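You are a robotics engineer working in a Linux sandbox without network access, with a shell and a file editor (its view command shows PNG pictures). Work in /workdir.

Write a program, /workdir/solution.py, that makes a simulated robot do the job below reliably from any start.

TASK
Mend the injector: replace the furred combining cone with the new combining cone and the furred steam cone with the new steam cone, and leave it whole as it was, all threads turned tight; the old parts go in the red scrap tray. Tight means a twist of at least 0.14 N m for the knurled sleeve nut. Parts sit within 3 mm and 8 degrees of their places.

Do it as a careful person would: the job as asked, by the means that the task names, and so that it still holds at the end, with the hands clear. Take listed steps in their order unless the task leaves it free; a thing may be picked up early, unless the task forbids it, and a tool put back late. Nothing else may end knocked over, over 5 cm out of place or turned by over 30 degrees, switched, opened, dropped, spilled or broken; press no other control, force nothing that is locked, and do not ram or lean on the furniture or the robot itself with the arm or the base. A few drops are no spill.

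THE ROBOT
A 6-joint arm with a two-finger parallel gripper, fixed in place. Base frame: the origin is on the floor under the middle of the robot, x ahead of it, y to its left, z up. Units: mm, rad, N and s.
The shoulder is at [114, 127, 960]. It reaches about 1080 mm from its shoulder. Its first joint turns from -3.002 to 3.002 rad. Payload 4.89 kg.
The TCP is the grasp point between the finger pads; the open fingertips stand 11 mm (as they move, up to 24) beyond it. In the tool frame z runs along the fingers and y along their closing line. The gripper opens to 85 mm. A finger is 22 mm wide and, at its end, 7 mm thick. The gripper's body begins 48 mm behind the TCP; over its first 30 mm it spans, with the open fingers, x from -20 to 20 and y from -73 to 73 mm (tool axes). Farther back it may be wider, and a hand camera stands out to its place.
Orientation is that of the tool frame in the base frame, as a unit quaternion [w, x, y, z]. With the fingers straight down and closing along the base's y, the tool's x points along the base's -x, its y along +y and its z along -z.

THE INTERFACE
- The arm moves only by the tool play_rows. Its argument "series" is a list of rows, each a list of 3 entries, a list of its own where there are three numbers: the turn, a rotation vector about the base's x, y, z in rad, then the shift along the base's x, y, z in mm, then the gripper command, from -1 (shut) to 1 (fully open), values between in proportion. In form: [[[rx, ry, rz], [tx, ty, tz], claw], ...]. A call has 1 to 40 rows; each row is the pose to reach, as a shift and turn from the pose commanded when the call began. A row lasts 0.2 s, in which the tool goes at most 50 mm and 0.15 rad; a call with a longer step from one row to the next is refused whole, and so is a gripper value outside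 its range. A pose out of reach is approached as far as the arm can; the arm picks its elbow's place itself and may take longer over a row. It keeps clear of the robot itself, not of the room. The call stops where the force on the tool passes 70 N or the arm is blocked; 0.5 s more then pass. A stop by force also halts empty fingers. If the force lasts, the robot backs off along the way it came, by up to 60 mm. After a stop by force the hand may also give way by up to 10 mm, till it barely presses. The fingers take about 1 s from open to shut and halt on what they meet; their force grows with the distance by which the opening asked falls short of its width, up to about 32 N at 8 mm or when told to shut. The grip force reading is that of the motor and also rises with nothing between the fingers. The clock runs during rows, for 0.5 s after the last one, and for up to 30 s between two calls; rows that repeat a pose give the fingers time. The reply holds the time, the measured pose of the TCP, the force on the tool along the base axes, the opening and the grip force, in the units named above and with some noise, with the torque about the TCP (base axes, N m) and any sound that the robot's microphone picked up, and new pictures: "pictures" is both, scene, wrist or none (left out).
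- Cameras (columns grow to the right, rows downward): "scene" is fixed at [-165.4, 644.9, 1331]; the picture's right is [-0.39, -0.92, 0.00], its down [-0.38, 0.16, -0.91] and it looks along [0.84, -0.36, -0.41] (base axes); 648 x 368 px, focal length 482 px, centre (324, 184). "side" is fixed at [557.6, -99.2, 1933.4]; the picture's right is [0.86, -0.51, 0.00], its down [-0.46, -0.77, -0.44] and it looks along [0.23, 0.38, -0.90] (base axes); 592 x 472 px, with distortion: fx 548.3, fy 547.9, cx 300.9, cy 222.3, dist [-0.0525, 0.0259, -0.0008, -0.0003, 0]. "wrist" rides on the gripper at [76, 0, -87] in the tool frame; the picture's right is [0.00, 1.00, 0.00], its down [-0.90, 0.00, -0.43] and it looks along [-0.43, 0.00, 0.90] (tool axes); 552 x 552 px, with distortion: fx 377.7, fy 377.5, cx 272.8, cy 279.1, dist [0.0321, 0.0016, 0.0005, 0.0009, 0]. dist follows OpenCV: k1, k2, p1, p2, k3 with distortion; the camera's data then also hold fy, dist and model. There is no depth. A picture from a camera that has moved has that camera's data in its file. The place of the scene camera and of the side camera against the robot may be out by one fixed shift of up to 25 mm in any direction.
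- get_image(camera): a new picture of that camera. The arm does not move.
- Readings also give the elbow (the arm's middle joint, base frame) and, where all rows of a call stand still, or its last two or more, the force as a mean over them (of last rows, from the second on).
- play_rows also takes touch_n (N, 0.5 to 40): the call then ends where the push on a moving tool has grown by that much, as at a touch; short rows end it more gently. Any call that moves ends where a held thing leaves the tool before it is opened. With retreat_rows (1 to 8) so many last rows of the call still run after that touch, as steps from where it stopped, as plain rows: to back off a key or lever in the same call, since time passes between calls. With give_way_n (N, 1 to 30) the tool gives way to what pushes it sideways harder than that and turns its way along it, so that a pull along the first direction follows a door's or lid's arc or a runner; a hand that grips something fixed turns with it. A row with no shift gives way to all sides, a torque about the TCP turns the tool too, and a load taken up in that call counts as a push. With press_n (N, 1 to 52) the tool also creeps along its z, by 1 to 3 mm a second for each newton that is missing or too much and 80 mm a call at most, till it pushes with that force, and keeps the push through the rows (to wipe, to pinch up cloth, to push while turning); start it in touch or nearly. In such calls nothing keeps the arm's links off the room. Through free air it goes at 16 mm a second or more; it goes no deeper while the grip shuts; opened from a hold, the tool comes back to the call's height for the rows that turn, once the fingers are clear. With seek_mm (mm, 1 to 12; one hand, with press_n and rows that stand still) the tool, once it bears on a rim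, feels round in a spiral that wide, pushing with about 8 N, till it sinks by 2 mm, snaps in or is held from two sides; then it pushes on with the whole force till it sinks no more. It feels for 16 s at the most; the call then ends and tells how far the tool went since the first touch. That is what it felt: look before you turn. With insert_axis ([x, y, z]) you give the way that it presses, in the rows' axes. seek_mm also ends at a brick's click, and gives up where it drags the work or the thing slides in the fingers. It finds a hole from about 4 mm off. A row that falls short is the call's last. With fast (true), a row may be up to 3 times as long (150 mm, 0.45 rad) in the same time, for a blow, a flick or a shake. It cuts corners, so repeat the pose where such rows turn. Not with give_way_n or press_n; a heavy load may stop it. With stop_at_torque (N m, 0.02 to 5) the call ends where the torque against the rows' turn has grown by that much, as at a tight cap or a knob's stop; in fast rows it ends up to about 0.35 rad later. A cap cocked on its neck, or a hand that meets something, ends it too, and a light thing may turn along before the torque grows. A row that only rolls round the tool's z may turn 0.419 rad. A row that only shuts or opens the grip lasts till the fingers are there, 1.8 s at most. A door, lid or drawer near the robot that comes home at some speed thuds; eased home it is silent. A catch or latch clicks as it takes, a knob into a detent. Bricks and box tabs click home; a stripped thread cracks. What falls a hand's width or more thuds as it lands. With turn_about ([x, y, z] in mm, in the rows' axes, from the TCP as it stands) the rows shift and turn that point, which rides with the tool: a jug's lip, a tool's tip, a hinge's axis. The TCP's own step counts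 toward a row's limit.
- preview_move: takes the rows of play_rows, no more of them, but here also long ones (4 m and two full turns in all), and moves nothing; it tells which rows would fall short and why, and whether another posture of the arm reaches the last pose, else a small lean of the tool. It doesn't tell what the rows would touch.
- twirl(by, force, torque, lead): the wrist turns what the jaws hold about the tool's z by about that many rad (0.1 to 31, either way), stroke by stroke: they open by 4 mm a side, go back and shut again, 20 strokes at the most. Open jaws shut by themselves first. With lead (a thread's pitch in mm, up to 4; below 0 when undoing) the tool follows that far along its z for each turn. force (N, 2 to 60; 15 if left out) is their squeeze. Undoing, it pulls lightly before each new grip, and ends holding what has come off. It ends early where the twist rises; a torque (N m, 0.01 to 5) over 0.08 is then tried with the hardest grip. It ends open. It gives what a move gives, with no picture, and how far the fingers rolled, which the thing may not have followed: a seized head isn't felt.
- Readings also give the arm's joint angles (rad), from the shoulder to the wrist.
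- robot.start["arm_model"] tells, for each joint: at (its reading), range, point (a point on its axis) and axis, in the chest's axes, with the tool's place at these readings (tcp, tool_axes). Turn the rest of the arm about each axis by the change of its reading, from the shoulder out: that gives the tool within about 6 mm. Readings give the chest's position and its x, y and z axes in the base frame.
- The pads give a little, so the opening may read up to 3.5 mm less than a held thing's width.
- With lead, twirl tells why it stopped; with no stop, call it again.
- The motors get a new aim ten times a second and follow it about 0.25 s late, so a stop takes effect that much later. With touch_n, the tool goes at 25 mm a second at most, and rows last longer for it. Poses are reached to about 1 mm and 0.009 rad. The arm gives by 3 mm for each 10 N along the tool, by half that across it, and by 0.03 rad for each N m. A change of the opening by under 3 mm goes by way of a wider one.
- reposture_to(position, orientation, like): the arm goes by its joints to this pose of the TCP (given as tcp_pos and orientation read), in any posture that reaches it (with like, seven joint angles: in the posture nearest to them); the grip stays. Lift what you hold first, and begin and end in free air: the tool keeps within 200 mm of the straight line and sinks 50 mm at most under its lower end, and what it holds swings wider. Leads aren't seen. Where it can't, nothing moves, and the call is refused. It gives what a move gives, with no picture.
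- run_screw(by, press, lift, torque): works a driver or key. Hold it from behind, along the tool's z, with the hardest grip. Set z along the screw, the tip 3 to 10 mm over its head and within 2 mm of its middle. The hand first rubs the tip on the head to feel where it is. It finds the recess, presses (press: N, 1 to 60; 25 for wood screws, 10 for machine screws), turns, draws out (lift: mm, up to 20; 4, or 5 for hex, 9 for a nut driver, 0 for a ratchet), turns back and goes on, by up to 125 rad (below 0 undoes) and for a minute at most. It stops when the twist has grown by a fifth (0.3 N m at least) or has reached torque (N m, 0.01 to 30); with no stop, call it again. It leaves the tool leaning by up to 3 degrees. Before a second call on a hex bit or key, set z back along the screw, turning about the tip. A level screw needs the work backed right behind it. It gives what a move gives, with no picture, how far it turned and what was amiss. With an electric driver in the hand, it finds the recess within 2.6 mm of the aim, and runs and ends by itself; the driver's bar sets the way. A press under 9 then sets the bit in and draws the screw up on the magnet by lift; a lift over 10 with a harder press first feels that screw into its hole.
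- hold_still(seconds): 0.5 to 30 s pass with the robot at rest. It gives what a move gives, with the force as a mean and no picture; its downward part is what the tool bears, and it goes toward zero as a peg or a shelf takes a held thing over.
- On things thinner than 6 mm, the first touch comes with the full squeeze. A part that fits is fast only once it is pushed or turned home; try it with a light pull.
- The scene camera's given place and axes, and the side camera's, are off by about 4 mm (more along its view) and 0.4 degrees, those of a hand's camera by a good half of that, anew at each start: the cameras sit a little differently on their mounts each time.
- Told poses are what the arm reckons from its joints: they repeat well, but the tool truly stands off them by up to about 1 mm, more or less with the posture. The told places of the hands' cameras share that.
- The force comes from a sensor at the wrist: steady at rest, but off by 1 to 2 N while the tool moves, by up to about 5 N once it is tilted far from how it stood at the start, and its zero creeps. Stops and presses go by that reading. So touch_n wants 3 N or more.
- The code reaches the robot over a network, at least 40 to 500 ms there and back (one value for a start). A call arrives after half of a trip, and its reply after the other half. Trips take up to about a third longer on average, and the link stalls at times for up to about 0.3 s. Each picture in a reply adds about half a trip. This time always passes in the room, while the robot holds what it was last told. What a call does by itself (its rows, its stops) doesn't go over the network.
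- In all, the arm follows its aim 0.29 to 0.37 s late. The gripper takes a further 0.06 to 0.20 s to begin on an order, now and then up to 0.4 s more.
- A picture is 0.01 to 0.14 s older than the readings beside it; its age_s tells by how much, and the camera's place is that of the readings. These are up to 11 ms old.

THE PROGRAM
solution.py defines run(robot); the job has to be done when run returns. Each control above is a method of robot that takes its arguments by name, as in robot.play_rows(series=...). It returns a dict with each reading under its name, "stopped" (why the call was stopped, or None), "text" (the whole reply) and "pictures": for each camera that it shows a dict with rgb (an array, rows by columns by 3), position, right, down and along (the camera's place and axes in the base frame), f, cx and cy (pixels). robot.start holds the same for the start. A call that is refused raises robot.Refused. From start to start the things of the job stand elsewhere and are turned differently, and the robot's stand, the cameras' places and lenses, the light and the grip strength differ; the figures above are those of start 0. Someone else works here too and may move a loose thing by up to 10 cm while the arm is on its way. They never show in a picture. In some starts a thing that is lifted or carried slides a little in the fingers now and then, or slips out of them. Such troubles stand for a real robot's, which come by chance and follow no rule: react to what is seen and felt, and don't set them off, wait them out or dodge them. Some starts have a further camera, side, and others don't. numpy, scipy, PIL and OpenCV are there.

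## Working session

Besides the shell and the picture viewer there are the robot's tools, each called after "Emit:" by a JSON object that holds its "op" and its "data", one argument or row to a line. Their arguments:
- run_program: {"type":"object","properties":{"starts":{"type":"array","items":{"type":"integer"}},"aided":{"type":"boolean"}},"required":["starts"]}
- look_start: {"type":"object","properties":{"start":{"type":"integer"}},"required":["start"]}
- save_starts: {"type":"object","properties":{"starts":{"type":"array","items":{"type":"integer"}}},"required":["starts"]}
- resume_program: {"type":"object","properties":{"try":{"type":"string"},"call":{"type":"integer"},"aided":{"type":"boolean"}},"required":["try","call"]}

Start 0 reads:
t: 0.0
tcp_pos: [540.3, -60.2, 1185.2]
orientation: [0.0, -0.001, 1.0, 0.0]
ft_force: [0.0, 0.0, 0.0]
ft_torque: [0.0, 0.0, 0.0]
gripper_width: 85.1
grasp_force: 0.0
joint angles: [-0.407, -0.058, 0.0, 1.52, 1.461, 1.571, -0.407]
elbow: [40.1, 16.1, 1384.0]
chest position: [-0.1, -0.0, 960.1]
chest axes: [[1.0, 0.0004, 0.0], [-0.0004, 1.0, 0.0], [0.0, 0.0, 1.0]]
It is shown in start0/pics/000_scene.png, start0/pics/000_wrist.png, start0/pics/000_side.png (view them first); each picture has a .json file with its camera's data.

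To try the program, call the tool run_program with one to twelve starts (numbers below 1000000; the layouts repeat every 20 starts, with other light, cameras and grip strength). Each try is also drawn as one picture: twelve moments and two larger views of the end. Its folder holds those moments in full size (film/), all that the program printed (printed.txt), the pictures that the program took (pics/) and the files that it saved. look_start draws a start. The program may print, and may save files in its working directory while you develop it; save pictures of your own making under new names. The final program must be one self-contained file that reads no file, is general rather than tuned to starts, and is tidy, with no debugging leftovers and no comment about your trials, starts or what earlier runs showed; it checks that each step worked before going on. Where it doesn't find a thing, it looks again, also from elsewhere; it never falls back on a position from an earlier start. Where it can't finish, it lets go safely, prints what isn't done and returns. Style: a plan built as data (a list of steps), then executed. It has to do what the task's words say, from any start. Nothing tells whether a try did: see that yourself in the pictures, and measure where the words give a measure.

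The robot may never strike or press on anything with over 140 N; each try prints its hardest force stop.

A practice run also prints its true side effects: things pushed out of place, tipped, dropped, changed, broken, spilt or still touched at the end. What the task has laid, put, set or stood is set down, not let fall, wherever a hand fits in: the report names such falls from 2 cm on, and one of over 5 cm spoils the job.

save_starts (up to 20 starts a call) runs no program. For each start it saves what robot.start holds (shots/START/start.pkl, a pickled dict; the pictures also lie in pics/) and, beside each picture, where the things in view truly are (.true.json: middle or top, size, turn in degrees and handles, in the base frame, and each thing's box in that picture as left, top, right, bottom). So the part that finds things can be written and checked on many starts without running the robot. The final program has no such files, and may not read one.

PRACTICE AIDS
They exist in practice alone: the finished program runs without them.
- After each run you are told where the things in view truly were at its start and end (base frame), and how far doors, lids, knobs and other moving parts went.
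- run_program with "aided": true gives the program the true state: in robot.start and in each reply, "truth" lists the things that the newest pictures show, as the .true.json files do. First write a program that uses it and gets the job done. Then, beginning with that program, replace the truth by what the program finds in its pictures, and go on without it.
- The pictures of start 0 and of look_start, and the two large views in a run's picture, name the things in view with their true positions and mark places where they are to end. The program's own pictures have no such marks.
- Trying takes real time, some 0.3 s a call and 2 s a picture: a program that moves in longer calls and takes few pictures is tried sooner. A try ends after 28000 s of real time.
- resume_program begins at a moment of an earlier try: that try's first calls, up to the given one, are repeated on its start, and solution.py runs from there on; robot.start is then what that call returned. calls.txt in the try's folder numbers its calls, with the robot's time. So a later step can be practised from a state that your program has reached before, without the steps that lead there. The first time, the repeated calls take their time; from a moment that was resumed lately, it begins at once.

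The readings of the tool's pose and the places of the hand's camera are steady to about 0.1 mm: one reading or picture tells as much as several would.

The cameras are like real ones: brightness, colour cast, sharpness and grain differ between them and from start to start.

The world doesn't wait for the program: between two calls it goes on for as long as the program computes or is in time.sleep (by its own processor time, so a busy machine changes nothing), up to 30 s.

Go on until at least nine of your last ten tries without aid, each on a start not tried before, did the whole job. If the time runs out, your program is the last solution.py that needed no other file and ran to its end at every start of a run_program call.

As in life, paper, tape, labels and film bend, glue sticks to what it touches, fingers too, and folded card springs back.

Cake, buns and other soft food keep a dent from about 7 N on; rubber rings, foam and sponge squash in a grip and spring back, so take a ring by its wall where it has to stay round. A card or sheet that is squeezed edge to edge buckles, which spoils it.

```bash
cd /workdir; ls -laR . | head -50; cat start0/pics/*.json; nproc; free -g; python3 -c "import cv2, scipy, numpy, sys; print(cv2.__version__, scipy.__version__, numpy.__version__, sys.version)"
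```

```text
.:
total 16
drwxr-xr-x  4 agent agent 4096 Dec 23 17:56 .
drwxr-xr-x 22 root  root  4096 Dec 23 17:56 ..
drwxr-xr-x  2 agent agent 4096 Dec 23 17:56 pics
drwxr-xr-x  3 agent agent 4096 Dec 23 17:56 start0

./pics:
total 8
drwxr-xr-x 2 agent agent 4096 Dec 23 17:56 .
drwxr-xr-x 4 agent agent 4096 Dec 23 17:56 ..

./start0:
total 12
drwxr-xr-x 3 agent agent 4096 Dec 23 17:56 .
drwxr-xr-x 4 agent agent 4096 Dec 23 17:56 ..
drwxr-xr-x 2 agent agent 4096 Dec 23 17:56 pics

./start0/pics:
total 1324
drwxr-xr-x 2 agent agent   4096 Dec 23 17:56 .
drwxr-xr-x 3 agent agent   4096 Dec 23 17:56 ..
-rw-r--r-- 1 agent agent    197 Jan  1  1970 000_scene.json
-rw-r--r-- 1 agent agent 403085 Jan  1  1970 000_scene.png
-rw-r--r-- 1 agent agent    275 Jan  1  1970 000_side.json
-rw-r--r-- 1 agent agent 464372 Jan  1  1970 000_side.png
-rw-r--r-- 1 agent agent    268 Jan  1  1970 000_wrist.json
-rw-r--r-- 1 agent agent 461922 Jan  1  1970 000_wrist.png
{"position": [-165.4, 644.9, 1331.0], "right": [-0.393, -0.9195, 0.0], "down": [-0.3801, 0.1625, -0.9106], "along": [0.8373, -0.3579, -0.4134], "f": 481.5, "cx": 324.0, "cy": 184.0, "age_s": 0.044}{"position": [557.6, -99.2, 1933.4], "right": [0.8579, -0.5138, 0.0], "down": [-0.4617, -0.771, -0.4387], "along": [0.2254, 0.3764, -0.8986], "f": 548.3, "cx": 300.9, "cy": 222.3, "fy": 547.9, "dist": [-0.0525, 0.0259, -0.0008, -0.0003, 0], "model": "radial", "age_s": 0.019}{"position": [464.9, -60.1, 1272.0], "right": [-0.0009, 1.0, -0.0], "down": [0.9015, 0.0008, 0.4329], "along": [0.4329, 0.0004, -0.9015], "f": 377.7, "cx": 272.8, "cy": 279.1, "fy": 377.5, "dist": [0.0321, 0.0016, 0.0005, 0.0009, 0], "model": "radial", "age_s": 0.022}2
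               total        used        free      shared  buff/cache   available
Mem:               3           0           3           0           0           3
Swap:              0           0           0
4.12.0 1.16.1 2.3.5 3.13.15 (main, Aug  5 2026, 12:25:43) [GCC 15.3.0]
```

View /workdir/start0/pics/000_scene.png

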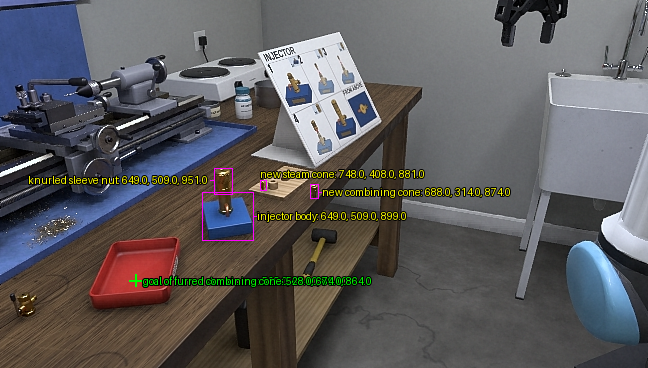

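View /workdir/start0/pics/000_wrist.png

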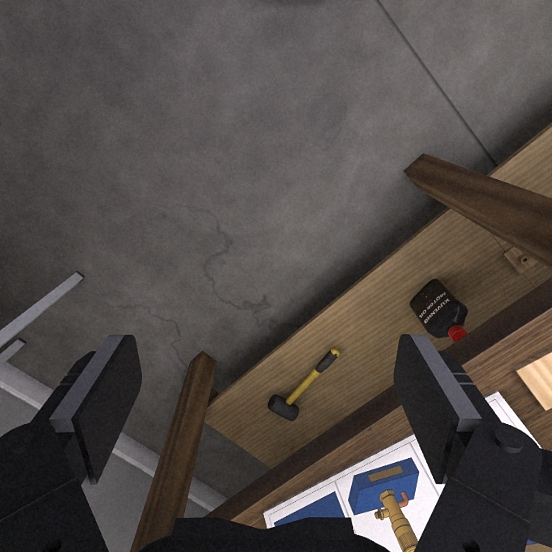

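View /workdir/start0/pics/000_side.png

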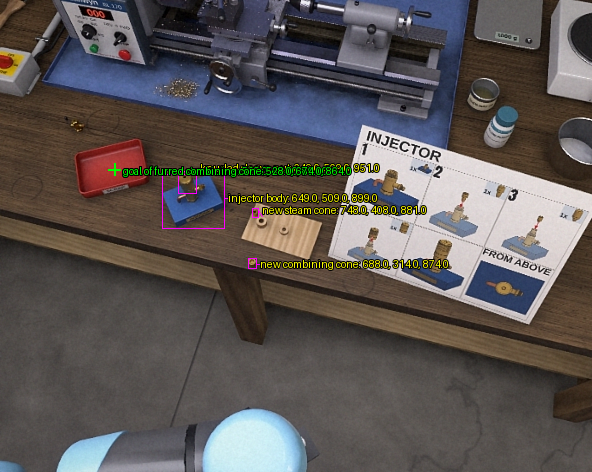

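Emit:
{"op": "save_starts", "data": {
  "starts": [0,1,2,3,4,5,6,7,8,9,10,11,12,13,14,15,16,17,18,19]
}}

```text
shots/0: start.pkl, pics/000_scene.true.json, pics/000_wrist.true.json, pics/000_side.true.json
shots/1: start.pkl, pics/000_scene.true.json, pics/000_wrist.true.json, pics/000_side.true.json
shots/2: start.pkl, pics/000_scene.true.json, pics/000_wrist.true.json, pics/000_side.true.json
shots/3: start.pkl, pics/000_scene.true.json, pics/000_wrist.true.json, pics/000_side.true.json
shots/4: start.pkl, pics/000_scene.true.json, pics/000_wrist.true.json, pics/000_side.true.json
shots/5: start.pkl, pics/000_scene.true.json, pics/000_wrist.true.json, pics/000_side.true.json
shots/6: start.pkl, pics/000_scene.true.json, pics/000_wrist.true.json, pics/000_side.true.json
shots/7: start.pkl, pics/000_scene.true.json, pics/000_wrist.true.json, pics/000_side.true.json
shots/8: start.pkl, pics/000_scene.true.json, pics/000_wrist.true.json, pics/000_side.true.json
shots/9: start.pkl, pics/000_scene.true.json, pics/000_wrist.true.json, pics/000_side.true.json
shots/10: start.pkl, pics/000_scene.true.json, pics/000_wrist.true.json, pics/000_side.true.json
shots/11: start.pkl, pics/000_scene.true.json, pics/000_wrist.true.json, pics/000_side.true.json
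shots/12: start.pkl, pics/000_scene.true.json, pics/000_wrist.true.json, pics/000_side.true.json
shots/13: start.pkl, pics/000_scene.true.json, pics/000_wrist.true.json, pics/000_side.true.json
shots/14: start.pkl, pics/000_scene.true.json, pics/000_wrist.true.json, pics/000_side.true.json
shots/15: start.pkl, pics/000_scene.true.json, pics/000_wrist.true.json, pics/000_side.true.json
shots/16: start.pkl, pics/000_scene.true.json, pics/000_wrist.true.json, pics/000_side.true.json
shots/17: start.pkl, pics/000_scene.true.json, pics/000_wrist.true.json, pics/000_side.true.json
shots/18: start.pkl, pics/000_scene.true.json, pics/000_wrist.true.json, pics/000_side.true.json
shots/19: start.pkl, pics/000_scene.true.json, pics/000_wrist.true.json, pics/000_side.true.json
```

```bash
cd /workdir; ls shots/0 shots/0/pics; cat shots/0/pics/*.true.json; python3 -c "
import pickle
d=pickle.load(open('shots/0/start.pkl','rb'))
for k,v in d.items():
    if k=='pictures':
        for c,p in v.items(): print(c,{a:(b if a!='rgb' else b.shape) for a,b in p.items()})
    else: print(k,v)
"
```

```text
shots/0:
pics
start.pkl

shots/0/pics:
000_scene.json
000_scene.png
000_scene.true.json
000_side.json
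000_side.png
000_side.true.json
000_wrist.json
000_wrist.png
000_wrist.true.json
{"time_s": 0.0, "things": [{"name": "injector body", "centre": [649.0, 509.0, 899.0], "size": [110.0, 80.0, 79.0], "yaw": -5.0, "tilt": 0, "foot_top_z": [860.0, 939.0], "box": [202, 192, 253, 240]}, {"name": "new combining cone", "centre": [688.0, 314.0, 874.0], "size": [15.0, 15.0, 28.0], "yaw": 82.0, "tilt": 0, "foot_top_z": [860.0, 888.0], "box": [310, 184, 318, 198]}, {"name": "new steam cone", "centre": [748.0, 408.0, 881.0], "size": [12.0, 12.0, 22.0], "yaw": -176.0, "tilt": 0, "foot_top_z": [870.0, 892.0], "box": [260, 180, 266, 190]}, {"name": "knurled sleeve nut", "centre": [649.0, 509.0, 951.0], "size": [28.0, 28.0, 42.0], "yaw": -5.0, "tilt": 0, "foot_top_z": [930.0, 972.0], "box": [214, 168, 232, 194]}, {"name": "red scrap tray", "top": [528.0, 674.0, 864.0], "size": [136.0, 96.0], "yaw": 166.0}]}{"time_s": 0.0, "things": [{"name": "injector body", "centre": [649.0, 509.0, 899.0], "size": [110.0, 80.0, 79.0], "yaw": -5.0, "tilt": 0, "foot_top_z": [860.0, 939.0], "box": [162, 174, 224, 228]}, {"name": "new combining cone", "centre": [688.0, 314.0, 874.0], "size": [15.0, 15.0, 28.0], "yaw": 82.0, "tilt": 0, "foot_top_z": [860.0, 888.0], "box": [248, 258, 256, 268]}, {"name": "new steam cone", "centre": [748.0, 408.0, 881.0], "size": [12.0, 12.0, 22.0], "yaw": -176.0, "tilt": 0, "foot_top_z": [870.0, 892.0], "box": [252, 208, 258, 217]}, {"name": "knurled sleeve nut", "centre": [649.0, 509.0, 951.0], "size": [28.0, 28.0, 42.0], "yaw": -5.0, "tilt": 0, "foot_top_z": [930.0, 972.0], "box": [178, 171, 196, 193]}, {"name": "red scrap tray", "top": [528.0, 674.0, 864.0], "size": [136.0, 96.0], "yaw": 166.0}]}{"time_s": 0.0, "things": [{"name": "injector body", "centre": [649.0, 509.0, 899.0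], "size": [110.0, 80.0, 79.0], "yaw": -5.0, "tilt": 0, "foot_top_z": [860.0, 939.0]}, {"name": "new combining cone", "centre": [688.0, 314.0, 874.0], "size": [15.0, 15.0, 28.0], "yaw": 82.0, "tilt": 0, "foot_top_z": [860.0, 888.0]}, {"name": "new steam cone", "centre": [748.0, 408.0, 881.0], "size": [12.0, 12.0, 22.0], "yaw": -176.0, "tilt": 0, "foot_top_z": [870.0, 892.0]}, {"name": "knurled sleeve nut", "centre": [649.0, 509.0, 951.0], "size": [28.0, 28.0, 42.0], "yaw": -5.0, "tilt": 0, "foot_top_z": [930.0, 972.0]}, {"name": "red scrap tray", "top": [528.0, 674.0, 864.0], "size": [136.0, 96.0], "yaw": 166.0}]}stopped None
text t: 0.0
tcp_pos: [540.3, -60.2, 1185.2]
orientation: [0.0, -0.001, 1.0, 0.0]
ft_force: [0.0, 0.0, 0.0]
ft_torque: [0.0, 0.0, 0.0]
gripper_width: 85.1
grasp_force: 0.0
joint angles: [-0.407, -0.058, 0.0, 1.52, 1.461, 1.571, -0.407]
elbow: [40.1, 16.1, 1384.0]
chest position: [-0.1, -0.0, 960.1]
chest axes: [[1.0, 0.0004, 0.0], [-0.0004, 1.0, 0.0], [0.0, 0.0, 1.0]]
t 0.0
tcp_pos [540.3, -60.2, 1185.2]
orientation [0.0, -0.001, 1.0, 0.0]
ft_force [0.0, 0.0, 0.0]
ft_torque [0.0, 0.0, 0.0]
gripper_width 85.1
grasp_force 0.0
joint angles [-0.407, -0.058, 0.0, 1.52, 1.461, 1.571, -0.407]
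elbow [40.1, 16.1, 1384.0]
chest position [-0.1, -0.0, 960.1]
chest axes [[1.0, 0.0004, 0.0], [-0.0004, 1.0, 0.0], [0.0, 0.0, 1.0]]
scene {'position': array([-165.4,  644.9, 1331. ]), 'right': array([-0.393 , -0.9195,  0.    ]), 'down': array([-0.3801,  0.1625, -0.9106]), 'along': array([ 0.8373, -0.3579, -0.4134]), 'f': 481.5, 'cx': 324.0, 'cy': 184.0, 'age_s': 0.044, 'rgb': (368, 648, 3)}
wrist {'position': array([ 464.9,  -60.1, 1272. ]), 'right': array([-9.e-04,  1.e+00, -0.e+00]), 'down': array([9.015e-01, 8.000e-04, 4.329e-01]), 'along': array([ 4.329e-01,  4.000e-04, -9.015e-01]), 'f': 377.7, 'cx': 272.8, 'cy': 279.1, 'fy': 377.5, 'dist': array([0.0321, 0.0016, 0.0005, 0.0009, 0.    ]), 'model': 'radial', 'age_s': 0.022, 'rgb': (552, 552, 3)}
side {'position': array([ 557.6,  -99.2, 1933.4]), 'right': array([ 0.8579, -0.5138,  0.    ]), 'down': array([-0.4617, -0.771 , -0.4387]), 'along': array([ 0.2254,  0.3764, -0.8986]), 'f': 548.3, 'cx': 300.9, 'cy': 222.3, 'fy': 547.9, 'dist': array([-0.0525,  0.0259, -0.0008, -0.0003,  0.    ]), 'model': 'radial', 'age_s': 0.019, 'rgb': (472, 592, 3)}
arm_model {'at': [-0.40579, -0.05812, 0.0, 1.51931, 1.46154, 1.57027, -0.40684], 'range': [[-2.96706, 2.96706], [-1.65806, 1.95477], [0.0, 0.0], [0.03491, 2.86234], [-1.15192, 4.76475], [-2.96706, 2.96706], [-3.05433, 3.05433]], 'point': [[60.0, 0.0, 0.0], [114.5, 126.8, 0.0], [114.5, 126.8, 0.0], [40.1, 16.2, 424.3], [398.1, -137.7, 467.2], [448.2, -21.0, 467.2], [540.1, -60.4, 367.2]], 'axis': [[0.0, 0.0, 1.0], [0.3948, 0.9188, 0.0], [0.0, 0.0, 0.0], [0.3948, 0.9188, 0.0], [-0.3948, -0.9188, 0.0], [-0.9188, 0.3948, -0.0003], [0.0005, 0.0003, -1.0]], 'slides': [False, False, False, False, False, False, False], 'tcp': [540.2, -60.4, 225.2], 'tool_axes': [[-1.0, -0.001, -0.0005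], [-0.001, 1.0, 0.0003], [0.0005, 0.0003, -1.0]]}
```

```bash
cd /workdir; python3 -c "
import pickle,json,glob
for s in range(20):
    d=pickle.load(open(f'shots/{s}/start.pkl','rb'))
    print('==',s,d['tcp_pos'],d['orientation'],{c:(p['rgb'].shape[:2],[round(x) for x in p['position']],round(p['f'])) for c,p in d['pictures'].items()})
    seen={}
    for f in glob.glob(f'shots/{s}/pics/*.true.json'):
        j=json.load(open(f))
        for t in (j if isinstance(j,list) else j.get('things',[])):
            seen[t['name']]={k:v for k,v in t.items() if k not in('name','box')}
    for k,v in seen.items(): print('   ',k,v)
"
```

```text
== 0 [540.3, -60.2, 1185.2] [0.0, -0.001, 1.0, 0.0] {'scene': ((368, 648), [-165, 645, 1331], 482), 'wrist': ((552, 552), [465, -60, 1272], 378), 'side': ((472, 592), [558, -99, 1933], 548)}
    injector body {'centre': [649.0, 509.0, 899.0], 'size': [110.0, 80.0, 79.0], 'yaw': -5.0, 'tilt': 0, 'foot_top_z': [860.0, 939.0]}
    new combining cone {'centre': [688.0, 314.0, 874.0], 'size': [15.0, 15.0, 28.0], 'yaw': 82.0, 'tilt': 0, 'foot_top_z': [860.0, 888.0]}
    new steam cone {'centre': [748.0, 408.0, 881.0], 'size': [12.0, 12.0, 22.0], 'yaw': -176.0, 'tilt': 0, 'foot_top_z': [870.0, 892.0]}
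    knurled sleeve nut {'centre': [649.0, 509.0, 951.0], 'size': [28.0, 28.0, 42.0], 'yaw': -5.0, 'tilt': 0, 'foot_top_z': [930.0, 972.0]}
    red scrap tray {'top': [528.0, 674.0, 864.0], 'size': [136.0, 96.0], 'yaw': 166.0}
== 1 [408.7, 274.4, 1136.7] [0.0, 0.0, 1.0, 0.0] {'scene': ((368, 648), [1693, 346, 1266], 453), 'wrist': ((552, 552), [333, 274, 1224], 378), 'side': ((472, 592), [906, 318, 1989], 564)}
    injector body {'centre': [675.0, 556.0, 899.0], 'size': [110.0, 80.0, 79.0], 'yaw': -41.0, 'tilt': 0, 'foot_top_z': [860.0, 939.0]}
    new combining cone {'centre': [581.0, 506.0, 874.0], 'size': [15.0, 15.0, 28.0], 'yaw': -52.0, 'tilt': 0, 'foot_top_z': [860.0, 888.0]}
    new steam cone {'centre': [712.0, 614.0, 871.0], 'size': [12.0, 12.0, 22.0], 'yaw': 24.0, 'tilt': 0, 'foot_top_z': [860.0, 882.0]}
    knurled sleeve nut {'centre': [675.0, 556.0, 951.0], 'size': [28.0, 28.0, 42.0], 'yaw': -41.0, 'tilt': 0, 'foot_top_z': [930.0, 972.0]}
    red scrap tray {'top': [558.0, 716.0, 864.0], 'size': [136.0, 96.0], 'yaw': 126.0}
== 2 [459.9, 267.7, 1133.8] [-0.001, 0.001, 1.0, -0.001] {'scene': ((368, 648), [734, 1285, 1360], 506), 'wrist': ((552, 552), [384, 268, 1221], 378), 'side': ((472, 592), [846, 716, 1936], 557)}
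    injector body {'centre': [658.0, 585.0, 899.0], 'size': [110.0, 80.0, 79.0], 'yaw': -82.0, 'tilt': 0, 'foot_top_z': [860.0, 939.0]}
    new combining cone {'centre': [747.0, 308.0, 874.0], 'size': [15.0, 15.0, 28.0], 'yaw': -2.0, 'tilt': 0, 'foot_top_z': [860.0, 888.0]}
    new steam cone {'centre': [774.0, 389.0, 871.0], 'size': [12.0, 12.0, 22.0], 'yaw': 95.0, 'tilt': 0, 'foot_top_z': [860.0, 882.0]}
    knurled sleeve nut {'centre': [658.0, 585.0, 951.0], 'size': [28.0, 28.0, 42.0], 'yaw': -82.0, 'tilt': 0, 'foot_top_z': [930.0, 972.0]}
    red scrap tray {'top': [489.0, 690.0, 864.0], 'size': [136.0, 96.0], 'yaw': 130.0}
    cone board {'centre': [697.0, 389.0, 873.0], 'size': [150.0, 90.0, 26.0], 'yaw': -43.0, 'tilt': 0, 'foot_top_z': [860.0, 886.0]}
== 3 [265.4, 484.8, 1144.9] [0.0, 0.0, 1.0, 0.0] {'scene': ((368, 648), [1721, 346, 1314], 506), 'wrist': ((552, 552), [190, 485, 1232], 378), 'side': ((472, 592), [762, 128, 1979], 444)}
    injector body {'centre': [600.0, 666.0, 899.0], 'size': [110.0, 80.0, 79.0], 'yaw': -36.0, 'tilt': 0, 'foot_top_z': [860.0, 939.0]}
    new combining cone {'centre': [613.0, 417.0, 884.0], 'size': [15.0, 15.0, 28.0], 'yaw': -161.0, 'tilt': 0, 'foot_top_z': [870.0, 898.0]}
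    new steam cone {'centre': [477.0, 455.0, 871.0], 'size': [12.0, 12.0, 22.0], 'yaw': -18.0, 'tilt': 0, 'foot_top_z': [860.0, 882.0]}
    knurled sleeve nut {'centre': [600.0, 666.0, 951.0], 'size': [28.0, 28.0, 42.0], 'yaw': -36.0, 'tilt': 0, 'foot_top_z': [930.0, 972.0]}
    red scrap tray {'centre': [479.0, 599.0, 874.0], 'size': [150.0, 110.0, 28.0], 'yaw': -38.0, 'tilt': 0, 'foot_top_z': [860.0, 888.0]}
== 4 [280.9, 382.3, 1221.1] [0.001, -0.001, 1.0, 0.0] {'scene': ((368, 648), [-184, 393, 1296], 506), 'wrist': ((552, 552), [205, 382, 1308], 378), 'side': ((472, 592), [949, 452, 1904], 507)}
    injector body {'centre': [652.0, 513.0, 899.0], 'size': [110.0, 80.0, 79.0], 'yaw': -36.0, 'tilt': 0, 'foot_top_z': [860.0, 939.0]}
    new combining cone {'centre': [773.0, 369.0, 884.0], 'size': [15.0, 15.0, 28.0], 'yaw': 12.0, 'tilt': 0, 'foot_top_z': [870.0, 898.0]}
    new steam cone {'centre': [841.0, 329.0, 866.0], 'size': [12.0, 12.0, 22.0], 'yaw': -145.0, 'tilt': 90, 'foot_top_z': [859.0, 873.0]}
    knurled sleeve nut {'centre': [652.0, 513.0, 951.0], 'size': [28.0, 28.0, 42.0], 'yaw': -36.0, 'tilt': 0, 'foot_top_z': [930.0, 972.0]}
    red scrap tray {'top': [536.0, 645.0, 864.0], 'size': [136.0, 96.0], 'yaw': 126.0}
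== 5 [275.9, 495.9, 1175.9] [0.0, 0.0, 1.0, 0.0] {'scene': ((368, 648), [802, -860, 1323], 506), 'wrist': ((552, 552), [200, 496, 1263], 378), 'side': ((472, 592), [639, 18, 1904], 546)}
    injector body {'centre': [588.0, 581.0, 899.0], 'size': [110.0, 80.0, 79.0], 'yaw': -4.0, 'tilt': 0, 'foot_top_z': [860.0, 939.0]}
    new combining cone {'centre': [480.0, 558.0, 874.0], 'size': [15.0, 15.0, 28.0], 'yaw': 43.0, 'tilt': 0, 'foot_top_z': [860.0, 888.0]}
    new steam cone {'centre': [711.0, 371.0, 881.0], 'size': [12.0, 12.0, 22.0], 'yaw': -129.0, 'tilt': 0, 'foot_top_z': [870.0, 892.0]}
    knurled sleeve nut {'centre': [588.0, 581.0, 951.0], 'size': [28.0, 28.0, 42.0], 'yaw': -4.0, 'tilt': 0, 'foot_top_z': [930.0, 972.0]}
    red scrap tray {'centre': [437.0, 738.0, 874.0], 'size': [150.0, 110.0, 28.0], 'yaw': -64.0, 'tilt': 0, 'foot_top_z': [860.0, 888.0]}
== 6 [439.9, 346.3, 1176.2] [0.0, 0.0, 1.0, 0.0] {'scene': ((368, 648), [1600, 350, 1417], 411), 'wrist': ((552, 552), [365, 347, 1263], 378), 'side': ((472, 592), [744, 638, 1951], 466)}
    injector body {'centre': [610.0, 541.0, 899.0], 'size': [110.0, 80.0, 79.0], 'yaw': -77.0, 'tilt': 0, 'foot_top_z': [860.0, 939.0]}
    new combining cone {'centre': [580.0, 436.0, 874.0], 'size': [15.0, 15.0, 28.0], 'yaw': 12.0, 'tilt': 0, 'foot_top_z': [860.0, 888.0]}
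    new steam cone {'centre': [764.0, 459.0, 871.0], 'size': [12.0, 12.0, 22.0], 'yaw': -34.0, 'tilt': 0, 'foot_top_z': [860.0, 882.0]}
    knurled sleeve nut {'centre': [610.0, 541.0, 951.0], 'size': [28.0, 28.0, 42.0], 'yaw': -77.0, 'tilt': 0, 'foot_top_z': [930.0, 972.0]}
    red scrap tray {'top': [500.0, 704.0, 864.0], 'size': [136.0, 96.0], 'yaw': 154.0}
    cone board {'centre': [732.0, 383.0, 873.0], 'size': [150.0, 90.0, 26.0], 'yaw': -49.0, 'tilt': 0, 'foot_top_z': [860.0, 886.0]}
== 7 [362.2, 318.3, 1142.0] [0.0, 0.0, 1.0, 0.0] {'scene': ((368, 648), [489, 1623, 1475], 506), 'wrist': ((552, 552), [286, 318, 1229], 378), 'side': ((472, 592), [718, 672, 1980], 514)}
    injector body {'centre': [634.0, 563.0, 899.0], 'size': [110.0, 80.0, 79.0], 'yaw': -37.0, 'tilt': 0, 'foot_top_z': [860.0, 939.0]}
    new combining cone {'centre': [841.0, 420.0, 874.0], 'size': [15.0, 15.0, 28.0], 'yaw': 57.0, 'tilt': 0, 'foot_top_z': [860.0, 888.0]}
    new steam cone {'centre': [680.0, 646.0, 871.0], 'size': [12.0, 12.0, 22.0], 'yaw': 176.0, 'tilt': 0, 'foot_top_z': [860.0, 882.0]}
    knurled sleeve nut {'centre': [634.0, 563.0, 951.0], 'size': [28.0, 28.0, 42.0], 'yaw': -37.0, 'tilt': 0, 'foot_top_z': [930.0, 972.0]}
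    red scrap tray {'top': [499.0, 736.0, 864.0], 'size': [136.0, 96.0], 'yaw': 147.0}
== 8 [447.4, 164.9, 1179.4] [0.001, -0.001, 1.0, 0.0] {'scene': ((368, 648), [921, -511, 1254], 506), 'wrist': ((552, 552), [372, 166, 1266], 378), 'side': ((472, 592), [366, 38, 1924], 511)}
    injector body {'centre': [527.0, 626.0, 899.0], 'size': [110.0, 80.0, 79.0], 'yaw': -44.0, 'tilt': 0, 'foot_top_z': [860.0, 939.0]}
    new combining cone {'centre': [679.0, 426.0, 884.0], 'size': [15.0, 15.0, 28.0], 'yaw': 3.0, 'tilt': 0, 'foot_top_z': [870.0, 898.0]}
    new steam cone {'centre': [453.0, 563.0, 871.0], 'size': [12.0, 12.0, 22.0], 'yaw': 79.0, 'tilt': 0, 'foot_top_z': [860.0, 882.0]}
    knurled sleeve nut {'centre': [527.0, 626.0, 951.0], 'size': [28.0, 28.0, 42.0], 'yaw': -44.0, 'tilt': 0, 'foot_top_z': [930.0, 972.0]}
    red scrap tray {'top': [400.0, 754.0, 864.0], 'size': [136.0, 96.0], 'yaw': 148.0}
== 9 [239.6, 503.4, 1171.6] [0.0, 0.0, 1.0, 0.0] {'scene': ((368, 648), [1734, 2, 1301], 484), 'wrist': ((552, 552), [164, 503, 1259], 378), 'side': ((472, 592), [1821, 123, 1948], 582)}
    injector body {'centre': [664.0, 612.0, 899.0], 'size': [110.0, 80.0, 79.0], 'yaw': -82.0, 'tilt': 0, 'foot_top_z': [860.0, 939.0]}
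    new combining cone {'centre': [763.0, 333.0, 884.0], 'size': [15.0, 15.0, 28.0], 'yaw': 110.0, 'tilt': 0, 'foot_top_z': [870.0, 898.0]}
    new steam cone {'centre': [729.0, 381.0, 881.0], 'size': [12.0, 12.0, 22.0], 'yaw': -46.0, 'tilt': 0, 'foot_top_z': [870.0, 892.0]}
    knurled sleeve nut {'centre': [664.0, 612.0, 951.0], 'size': [28.0, 28.0, 42.0], 'yaw': -82.0, 'tilt': 0, 'foot_top_z': [930.0, 972.0]}
    red scrap tray {'centre': [490.0, 530.0, 874.0], 'size': [150.0, 110.0, 28.0], 'yaw': -45.0, 'tilt': 0, 'foot_top_z': [860.0, 888.0]}
== 10 [399.7, 177.1, 1190.7] [0.0, 0.0, 1.0, 0.0] {'scene': ((368, 648), [1628, 325, 1202], 502), 'wrist': ((552, 552), [324, 178, 1278], 378), 'side': ((472, 592), [233, 644, 1767], 414)}
    injector body {'centre': [679.0, 605.0, 899.0], 'size': [110.0, 80.0, 79.0], 'yaw': -28.0, 'tilt': 0, 'foot_top_z': [860.0, 939.0]}
    new combining cone {'centre': [479.0, 497.0, 874.0], 'size': [15.0, 15.0, 28.0], 'yaw': -68.0, 'tilt': 0, 'foot_top_z': [860.0, 888.0]}
    new steam cone {'centre': [577.0, 585.0, 871.0], 'size': [12.0, 12.0, 22.0], 'yaw': 114.0, 'tilt': 0, 'foot_top_z': [860.0, 882.0]}
    knurled sleeve nut {'centre': [679.0, 605.0, 951.0], 'size': [28.0, 28.0, 42.0], 'yaw': -28.0, 'tilt': 0, 'foot_top_z': [930.0, 972.0]}
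    red scrap tray {'top': [436.0, 608.0, 864.0], 'size': [136.0, 96.0], 'yaw': 138.0}
== 11 [359.7, 432.6, 1176.8] [0.0, 0.001, 1.0, 0.0] {'scene': ((368, 648), [1562, 396, 1313], 437), 'wrist': ((552, 552), [284, 433, 1264], 378), 'side': ((472, 592), [850, 180, 1874], 462)}
    injector body {'centre': [598.0, 667.0, 899.0], 'size': [110.0, 80.0, 79.0], 'yaw': -45.0, 'tilt': 0, 'foot_top_z': [860.0, 939.0]}
    new combining cone {'centre': [667.0, 613.0, 874.0], 'size': [15.0, 15.0, 28.0], 'yaw': 86.0, 'tilt': 0, 'foot_top_z': [860.0, 888.0]}
    new steam cone {'centre': [613.0, 500.0, 871.0], 'size': [12.0, 12.0, 22.0], 'yaw': 115.0, 'tilt': 0, 'foot_top_z': [860.0, 882.0]}
    knurled sleeve nut {'centre': [598.0, 667.0, 951.0], 'size': [28.0, 28.0, 42.0], 'yaw': -45.0, 'tilt': 0, 'foot_top_z': [930.0, 972.0]}
    red scrap tray {'top': [491.0, 796.0, 864.0], 'size': [136.0, 96.0], 'yaw': 133.0}
== 12 [315.5, 456.9, 1151.7] [0.0, 0.0, 1.0, 0.0] {'scene': ((368, 648), [-283, 316, 1334], 506), 'wrist': ((552, 552), [239, 457, 1239], 378), 'side': ((472, 592), [643, 60, 1937], 564)}
    injector body {'centre': [549.0, 623.0, 899.0], 'size': [110.0, 80.0, 79.0], 'yaw': -85.0, 'tilt': 0, 'foot_top_z': [860.0, 939.0]}
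    new combining cone {'centre': [571.0, 453.0, 874.0], 'size': [15.0, 15.0, 28.0], 'yaw': -138.0, 'tilt': 0, 'foot_top_z': [860.0, 888.0]}
    new steam cone {'centre': [521.0, 510.0, 871.0], 'size': [12.0, 12.0, 22.0], 'yaw': -136.0, 'tilt': 0, 'foot_top_z': [860.0, 882.0]}
    knurled sleeve nut {'centre': [549.0, 623.0, 951.0], 'size': [28.0, 28.0, 42.0], 'yaw': -85.0, 'tilt': 0, 'foot_top_z': [930.0, 972.0]}
    red scrap tray {'centre': [439.0, 754.0, 874.0], 'size': [150.0, 110.0, 28.0], 'yaw': -30.0, 'tilt': 0, 'foot_top_z': [860.0, 888.0]}
== 13 [341.0, 428.5, 1189.8] [0.0, 0.0, 1.0, 0.0] {'scene': ((368, 648), [-181, 535, 1265], 506), 'wrist': ((552, 552), [265, 429, 1277], 378), 'side': ((472, 592), [800, 356, 1977], 497)}
    injector body {'centre': [666.0, 569.0, 899.0], 'size': [110.0, 80.0, 79.0], 'yaw': -44.0, 'tilt': 0, 'foot_top_z': [860.0, 939.0]}
    new combining cone {'centre': [753.0, 531.0, 874.0], 'size': [15.0, 15.0, 28.0], 'yaw': -36.0, 'tilt': 0, 'foot_top_z': [860.0, 888.0]}
    new steam cone {'centre': [786.0, 318.0, 871.0], 'size': [12.0, 12.0, 22.0], 'yaw': -144.0, 'tilt': 0, 'foot_top_z': [860.0, 882.0]}
    knurled sleeve nut {'centre': [666.0, 569.0, 951.0], 'size': [28.0, 28.0, 42.0], 'yaw': -44.0, 'tilt': 0, 'foot_top_z': [930.0, 972.0]}
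    red scrap tray {'top': [512.0, 700.0, 864.0], 'size': [136.0, 96.0], 'yaw': 133.0}
== 14 [227.2, 511.8, 1181.1] [0.0, 0.0, 1.0, 0.0] {'scene': ((368, 648), [655, -527, 1396], 506), 'wrist': ((552, 552), [151, 512, 1268], 378), 'side': ((472, 592), [771, 69, 1921], 374)}
    injector body {'centre': [566.0, 558.0, 899.0], 'size': [110.0, 80.0, 79.0], 'yaw': -50.0, 'tilt': 0, 'foot_top_z': [860.0, 939.0]}
    new combining cone {'centre': [754.0, 380.0, 867.0], 'size': [15.0, 15.0, 28.0], 'yaw': -115.0, 'tilt': 75, 'foot_top_z': [853.0, 881.0]}
    new steam cone {'centre': [633.0, 509.0, 871.0], 'size': [12.0, 12.0, 22.0], 'yaw': 64.0, 'tilt': 0, 'foot_top_z': [860.0, 882.0]}
    knurled sleeve nut {'centre': [566.0, 558.0, 951.0], 'size': [28.0, 28.0, 42.0], 'yaw': -50.0, 'tilt': 0, 'foot_top_z': [930.0, 972.0]}
    red scrap tray {'centre': [458.0, 667.0, 874.0], 'size': [150.0, 110.0, 28.0], 'yaw': -49.0, 'tilt': 0, 'foot_top_z': [860.0, 888.0]}
== 15 [162.5, 465.9, 1136.6] [0.001, 0.0, 1.0, 0.0] {'scene': ((368, 648), [763, 1313, 1438], 506), 'wrist': ((552, 552), [86, 466, 1223], 378), 'side': ((472, 592), [768, 581, 2068], 573)}
    injector body {'centre': [719.0, 514.0, 899.0], 'size': [110.0, 80.0, 79.0], 'yaw': -32.0, 'tilt': 0, 'foot_top_z': [860.0, 939.0]}
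    new combining cone {'centre': [768.0, 251.0, 884.0], 'size': [15.0, 15.0, 28.0], 'yaw': -95.0, 'tilt': 0, 'foot_top_z': [870.0, 898.0]}
    new steam cone {'centre': [765.0, 396.0, 871.0], 'size': [12.0, 12.0, 22.0], 'yaw': 60.0, 'tilt': 0, 'foot_top_z': [860.0, 882.0]}
    knurled sleeve nut {'centre': [719.0, 514.0, 951.0], 'size': [28.0, 28.0, 42.0], 'yaw': -32.0, 'tilt': 0, 'foot_top_z': [930.0, 972.0]}
    red scrap tray {'centre': [518.0, 523.0, 874.0], 'size': [150.0, 110.0, 28.0], 'yaw': -56.0, 'tilt': 0, 'foot_top_z': [860.0, 888.0]}
== 16 [496.5, 164.9, 1162.7] [0.0, 0.0, 1.0, 0.0] {'scene': ((368, 648), [594, -597, 1390], 506), 'wrist': ((552, 552), [420, 165, 1250], 378), 'side': ((472, 592), [518, 255, 1984], 574)}
    injector body {'centre': [543.0, 492.0, 899.0], 'size': [110.0, 80.0, 79.0], 'yaw': -23.0, 'tilt': 0, 'foot_top_z': [860.0, 939.0]}
    new combining cone {'centre': [608.0, 388.0, 874.0], 'size': [15.0, 15.0, 28.0], 'yaw': 158.0, 'tilt': 0, 'foot_top_z': [860.0, 888.0]}
    new steam cone {'centre': [754.0, 357.0, 881.0], 'size': [12.0, 12.0, 22.0], 'yaw': -132.0, 'tilt': 0, 'foot_top_z': [870.0, 892.0]}
    knurled sleeve nut {'centre': [543.0, 492.0, 951.0], 'size': [28.0, 28.0, 42.0], 'yaw': -23.0, 'tilt': 0, 'foot_top_z': [930.0, 972.0]}
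    red scrap tray {'top': [414.0, 655.0, 864.0], 'size': [136.0, 96.0], 'yaw': 137.0}
    cone board {'centre': [682.0, 380.0, 873.0], 'size': [150.0, 90.0, 26.0], 'yaw': -52.0, 'tilt': 0, 'foot_top_z': [860.0, 886.0]}
== 17 [608.7, 183.8, 1120.7] [0.0, -0.001, 1.0, 0.0] {'scene': ((368, 648), [793, -659, 1244], 506), 'wrist': ((552, 552), [533, 184, 1208], 378), 'side': ((472, 592), [822, -73, 1910], 554)}
    injector body {'centre': [689.0, 484.0, 899.0], 'size': [110.0, 80.0, 79.0], 'yaw': -67.0, 'tilt': 0, 'foot_top_z': [860.0, 939.0]}
    new combining cone {'centre': [793.0, 240.0, 874.0], 'size': [15.0, 15.0, 28.0], 'yaw': 147.0, 'tilt': 0, 'foot_top_z': [860.0, 888.0]}
    new steam cone {'centre': [759.0, 442.0, 866.0], 'size': [12.0, 12.0, 22.0], 'yaw': 38.0, 'tilt': 92, 'foot_top_z': [858.0, 875.0]}
    knurled sleeve nut {'centre': [689.0, 484.0, 951.0], 'size': [28.0, 28.0, 42.0], 'yaw': -67.0, 'tilt': 0, 'foot_top_z': [930.0, 972.0]}
    red scrap tray {'top': [561.0, 602.0, 864.0], 'size': [136.0, 96.0], 'yaw': 148.0}
    cone board {'centre': [817.0, 363.0, 873.0], 'size': [150.0, 90.0, 26.0], 'yaw': -46.0, 'tilt': 0, 'foot_top_z': [860.0, 886.0]}
== 18 [51.7, 471.7, 1208.0] [0.0, 0.0, 1.0, 0.0] {'scene': ((368, 648), [1590, 396, 1362], 420), 'wrist': ((552, 552), [-24, 472, 1295], 378), 'side': ((472, 592), [754, 99, 2002], 440)}
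    injector body {'centre': [564.0, 668.0, 899.0], 'size': [110.0, 80.0, 79.0], 'yaw': -83.0, 'tilt': 0, 'foot_top_z': [860.0, 939.0]}
    new combining cone {'centre': [678.0, 426.0, 884.0], 'size': [15.0, 15.0, 28.0], 'yaw': 135.0, 'tilt': 0, 'foot_top_z': [870.0, 898.0]}
    new steam cone {'centre': [694.0, 524.0, 871.0], 'size': [12.0, 12.0, 22.0], 'yaw': 68.0, 'tilt': 0, 'foot_top_z': [860.0, 882.0]}
    knurled sleeve nut {'centre': [564.0, 668.0, 951.0], 'size': [28.0, 28.0, 42.0], 'yaw': -83.0, 'tilt': 0, 'foot_top_z': [930.0, 972.0]}
    red scrap tray {'top': [373.0, 781.0, 864.0], 'size': [136.0, 96.0], 'yaw': 101.0}
== 19 [446.5, 135.6, 1128.3] [0.0, 0.0, 1.0, 0.0] {'scene': ((368, 648), [656, -579, 1196], 506), 'wrist': ((552, 552), [371, 136, 1215], 378), 'side': ((472, 592), [680, -5, 1907], 589)}
    injector body {'centre': [595.0, 599.0, 899.0], 'size': [110.0, 80.0, 79.0], 'yaw': -34.0, 'tilt': 0, 'foot_top_z': [860.0, 939.0]}
    new combining cone {'centre': [586.0, 432.0, 874.0], 'size': [15.0, 15.0, 28.0], 'yaw': -162.0, 'tilt': 0, 'foot_top_z': [860.0, 888.0]}
    new steam cone {'centre': [654.0, 437.0, 881.0], 'size': [12.0, 12.0, 22.0], 'yaw': 131.0, 'tilt': 0, 'foot_top_z': [870.0, 892.0]}
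    knurled sleeve nut {'centre': [595.0, 599.0, 951.0], 'size': [28.0, 28.0, 42.0], 'yaw': -34.0, 'tilt': 0, 'foot_top_z': [930.0, 972.0]}
    red scrap tray {'top': [433.0, 713.0, 864.0], 'size': [136.0, 96.0], 'yaw': 117.0}
```

```bash
cd /workdir; mkdir -p viz; python3 -c "
import pickle,cv2,numpy as np
for g in range(4):
    ims=[]
    for s in range(g*5,g*5+5):
        d=pickle.load(open(f'shots/{s}/start.pkl','rb'))
        a=d['pictures']['scene']['rgb']; b=d['pictures']['side']['rgb']
        row=np.zeros((472,648+592,3),np.uint8)
        row[:368,:648]=a; row[:,648:]=b
        row=np.ascontiguousarray(row)
        cv2.putText(row,str(s),(10,420),0,1.2,(255,255,0),2)
        ims.append(row)
    cv2.imwrite(f'viz/over{g}a.png',np.vstack(ims[:3])[:,:,::-1])
    cv2.imwrite(f'viz/over{g}b.png',np.vstack(ims[3:])[:,:,::-1])
d=pickle.load(open('shots/0/start.pkl','rb'))
b=d['pictures']['side']['rgb'][110:330,320:592]
cv2.imwrite('viz/card0.png',cv2.resize(b,None,fx=4,fy=4,interpolation=cv2.INTER_CUBIC)[:,:,::-1])
"
```

```text
(no output)
```

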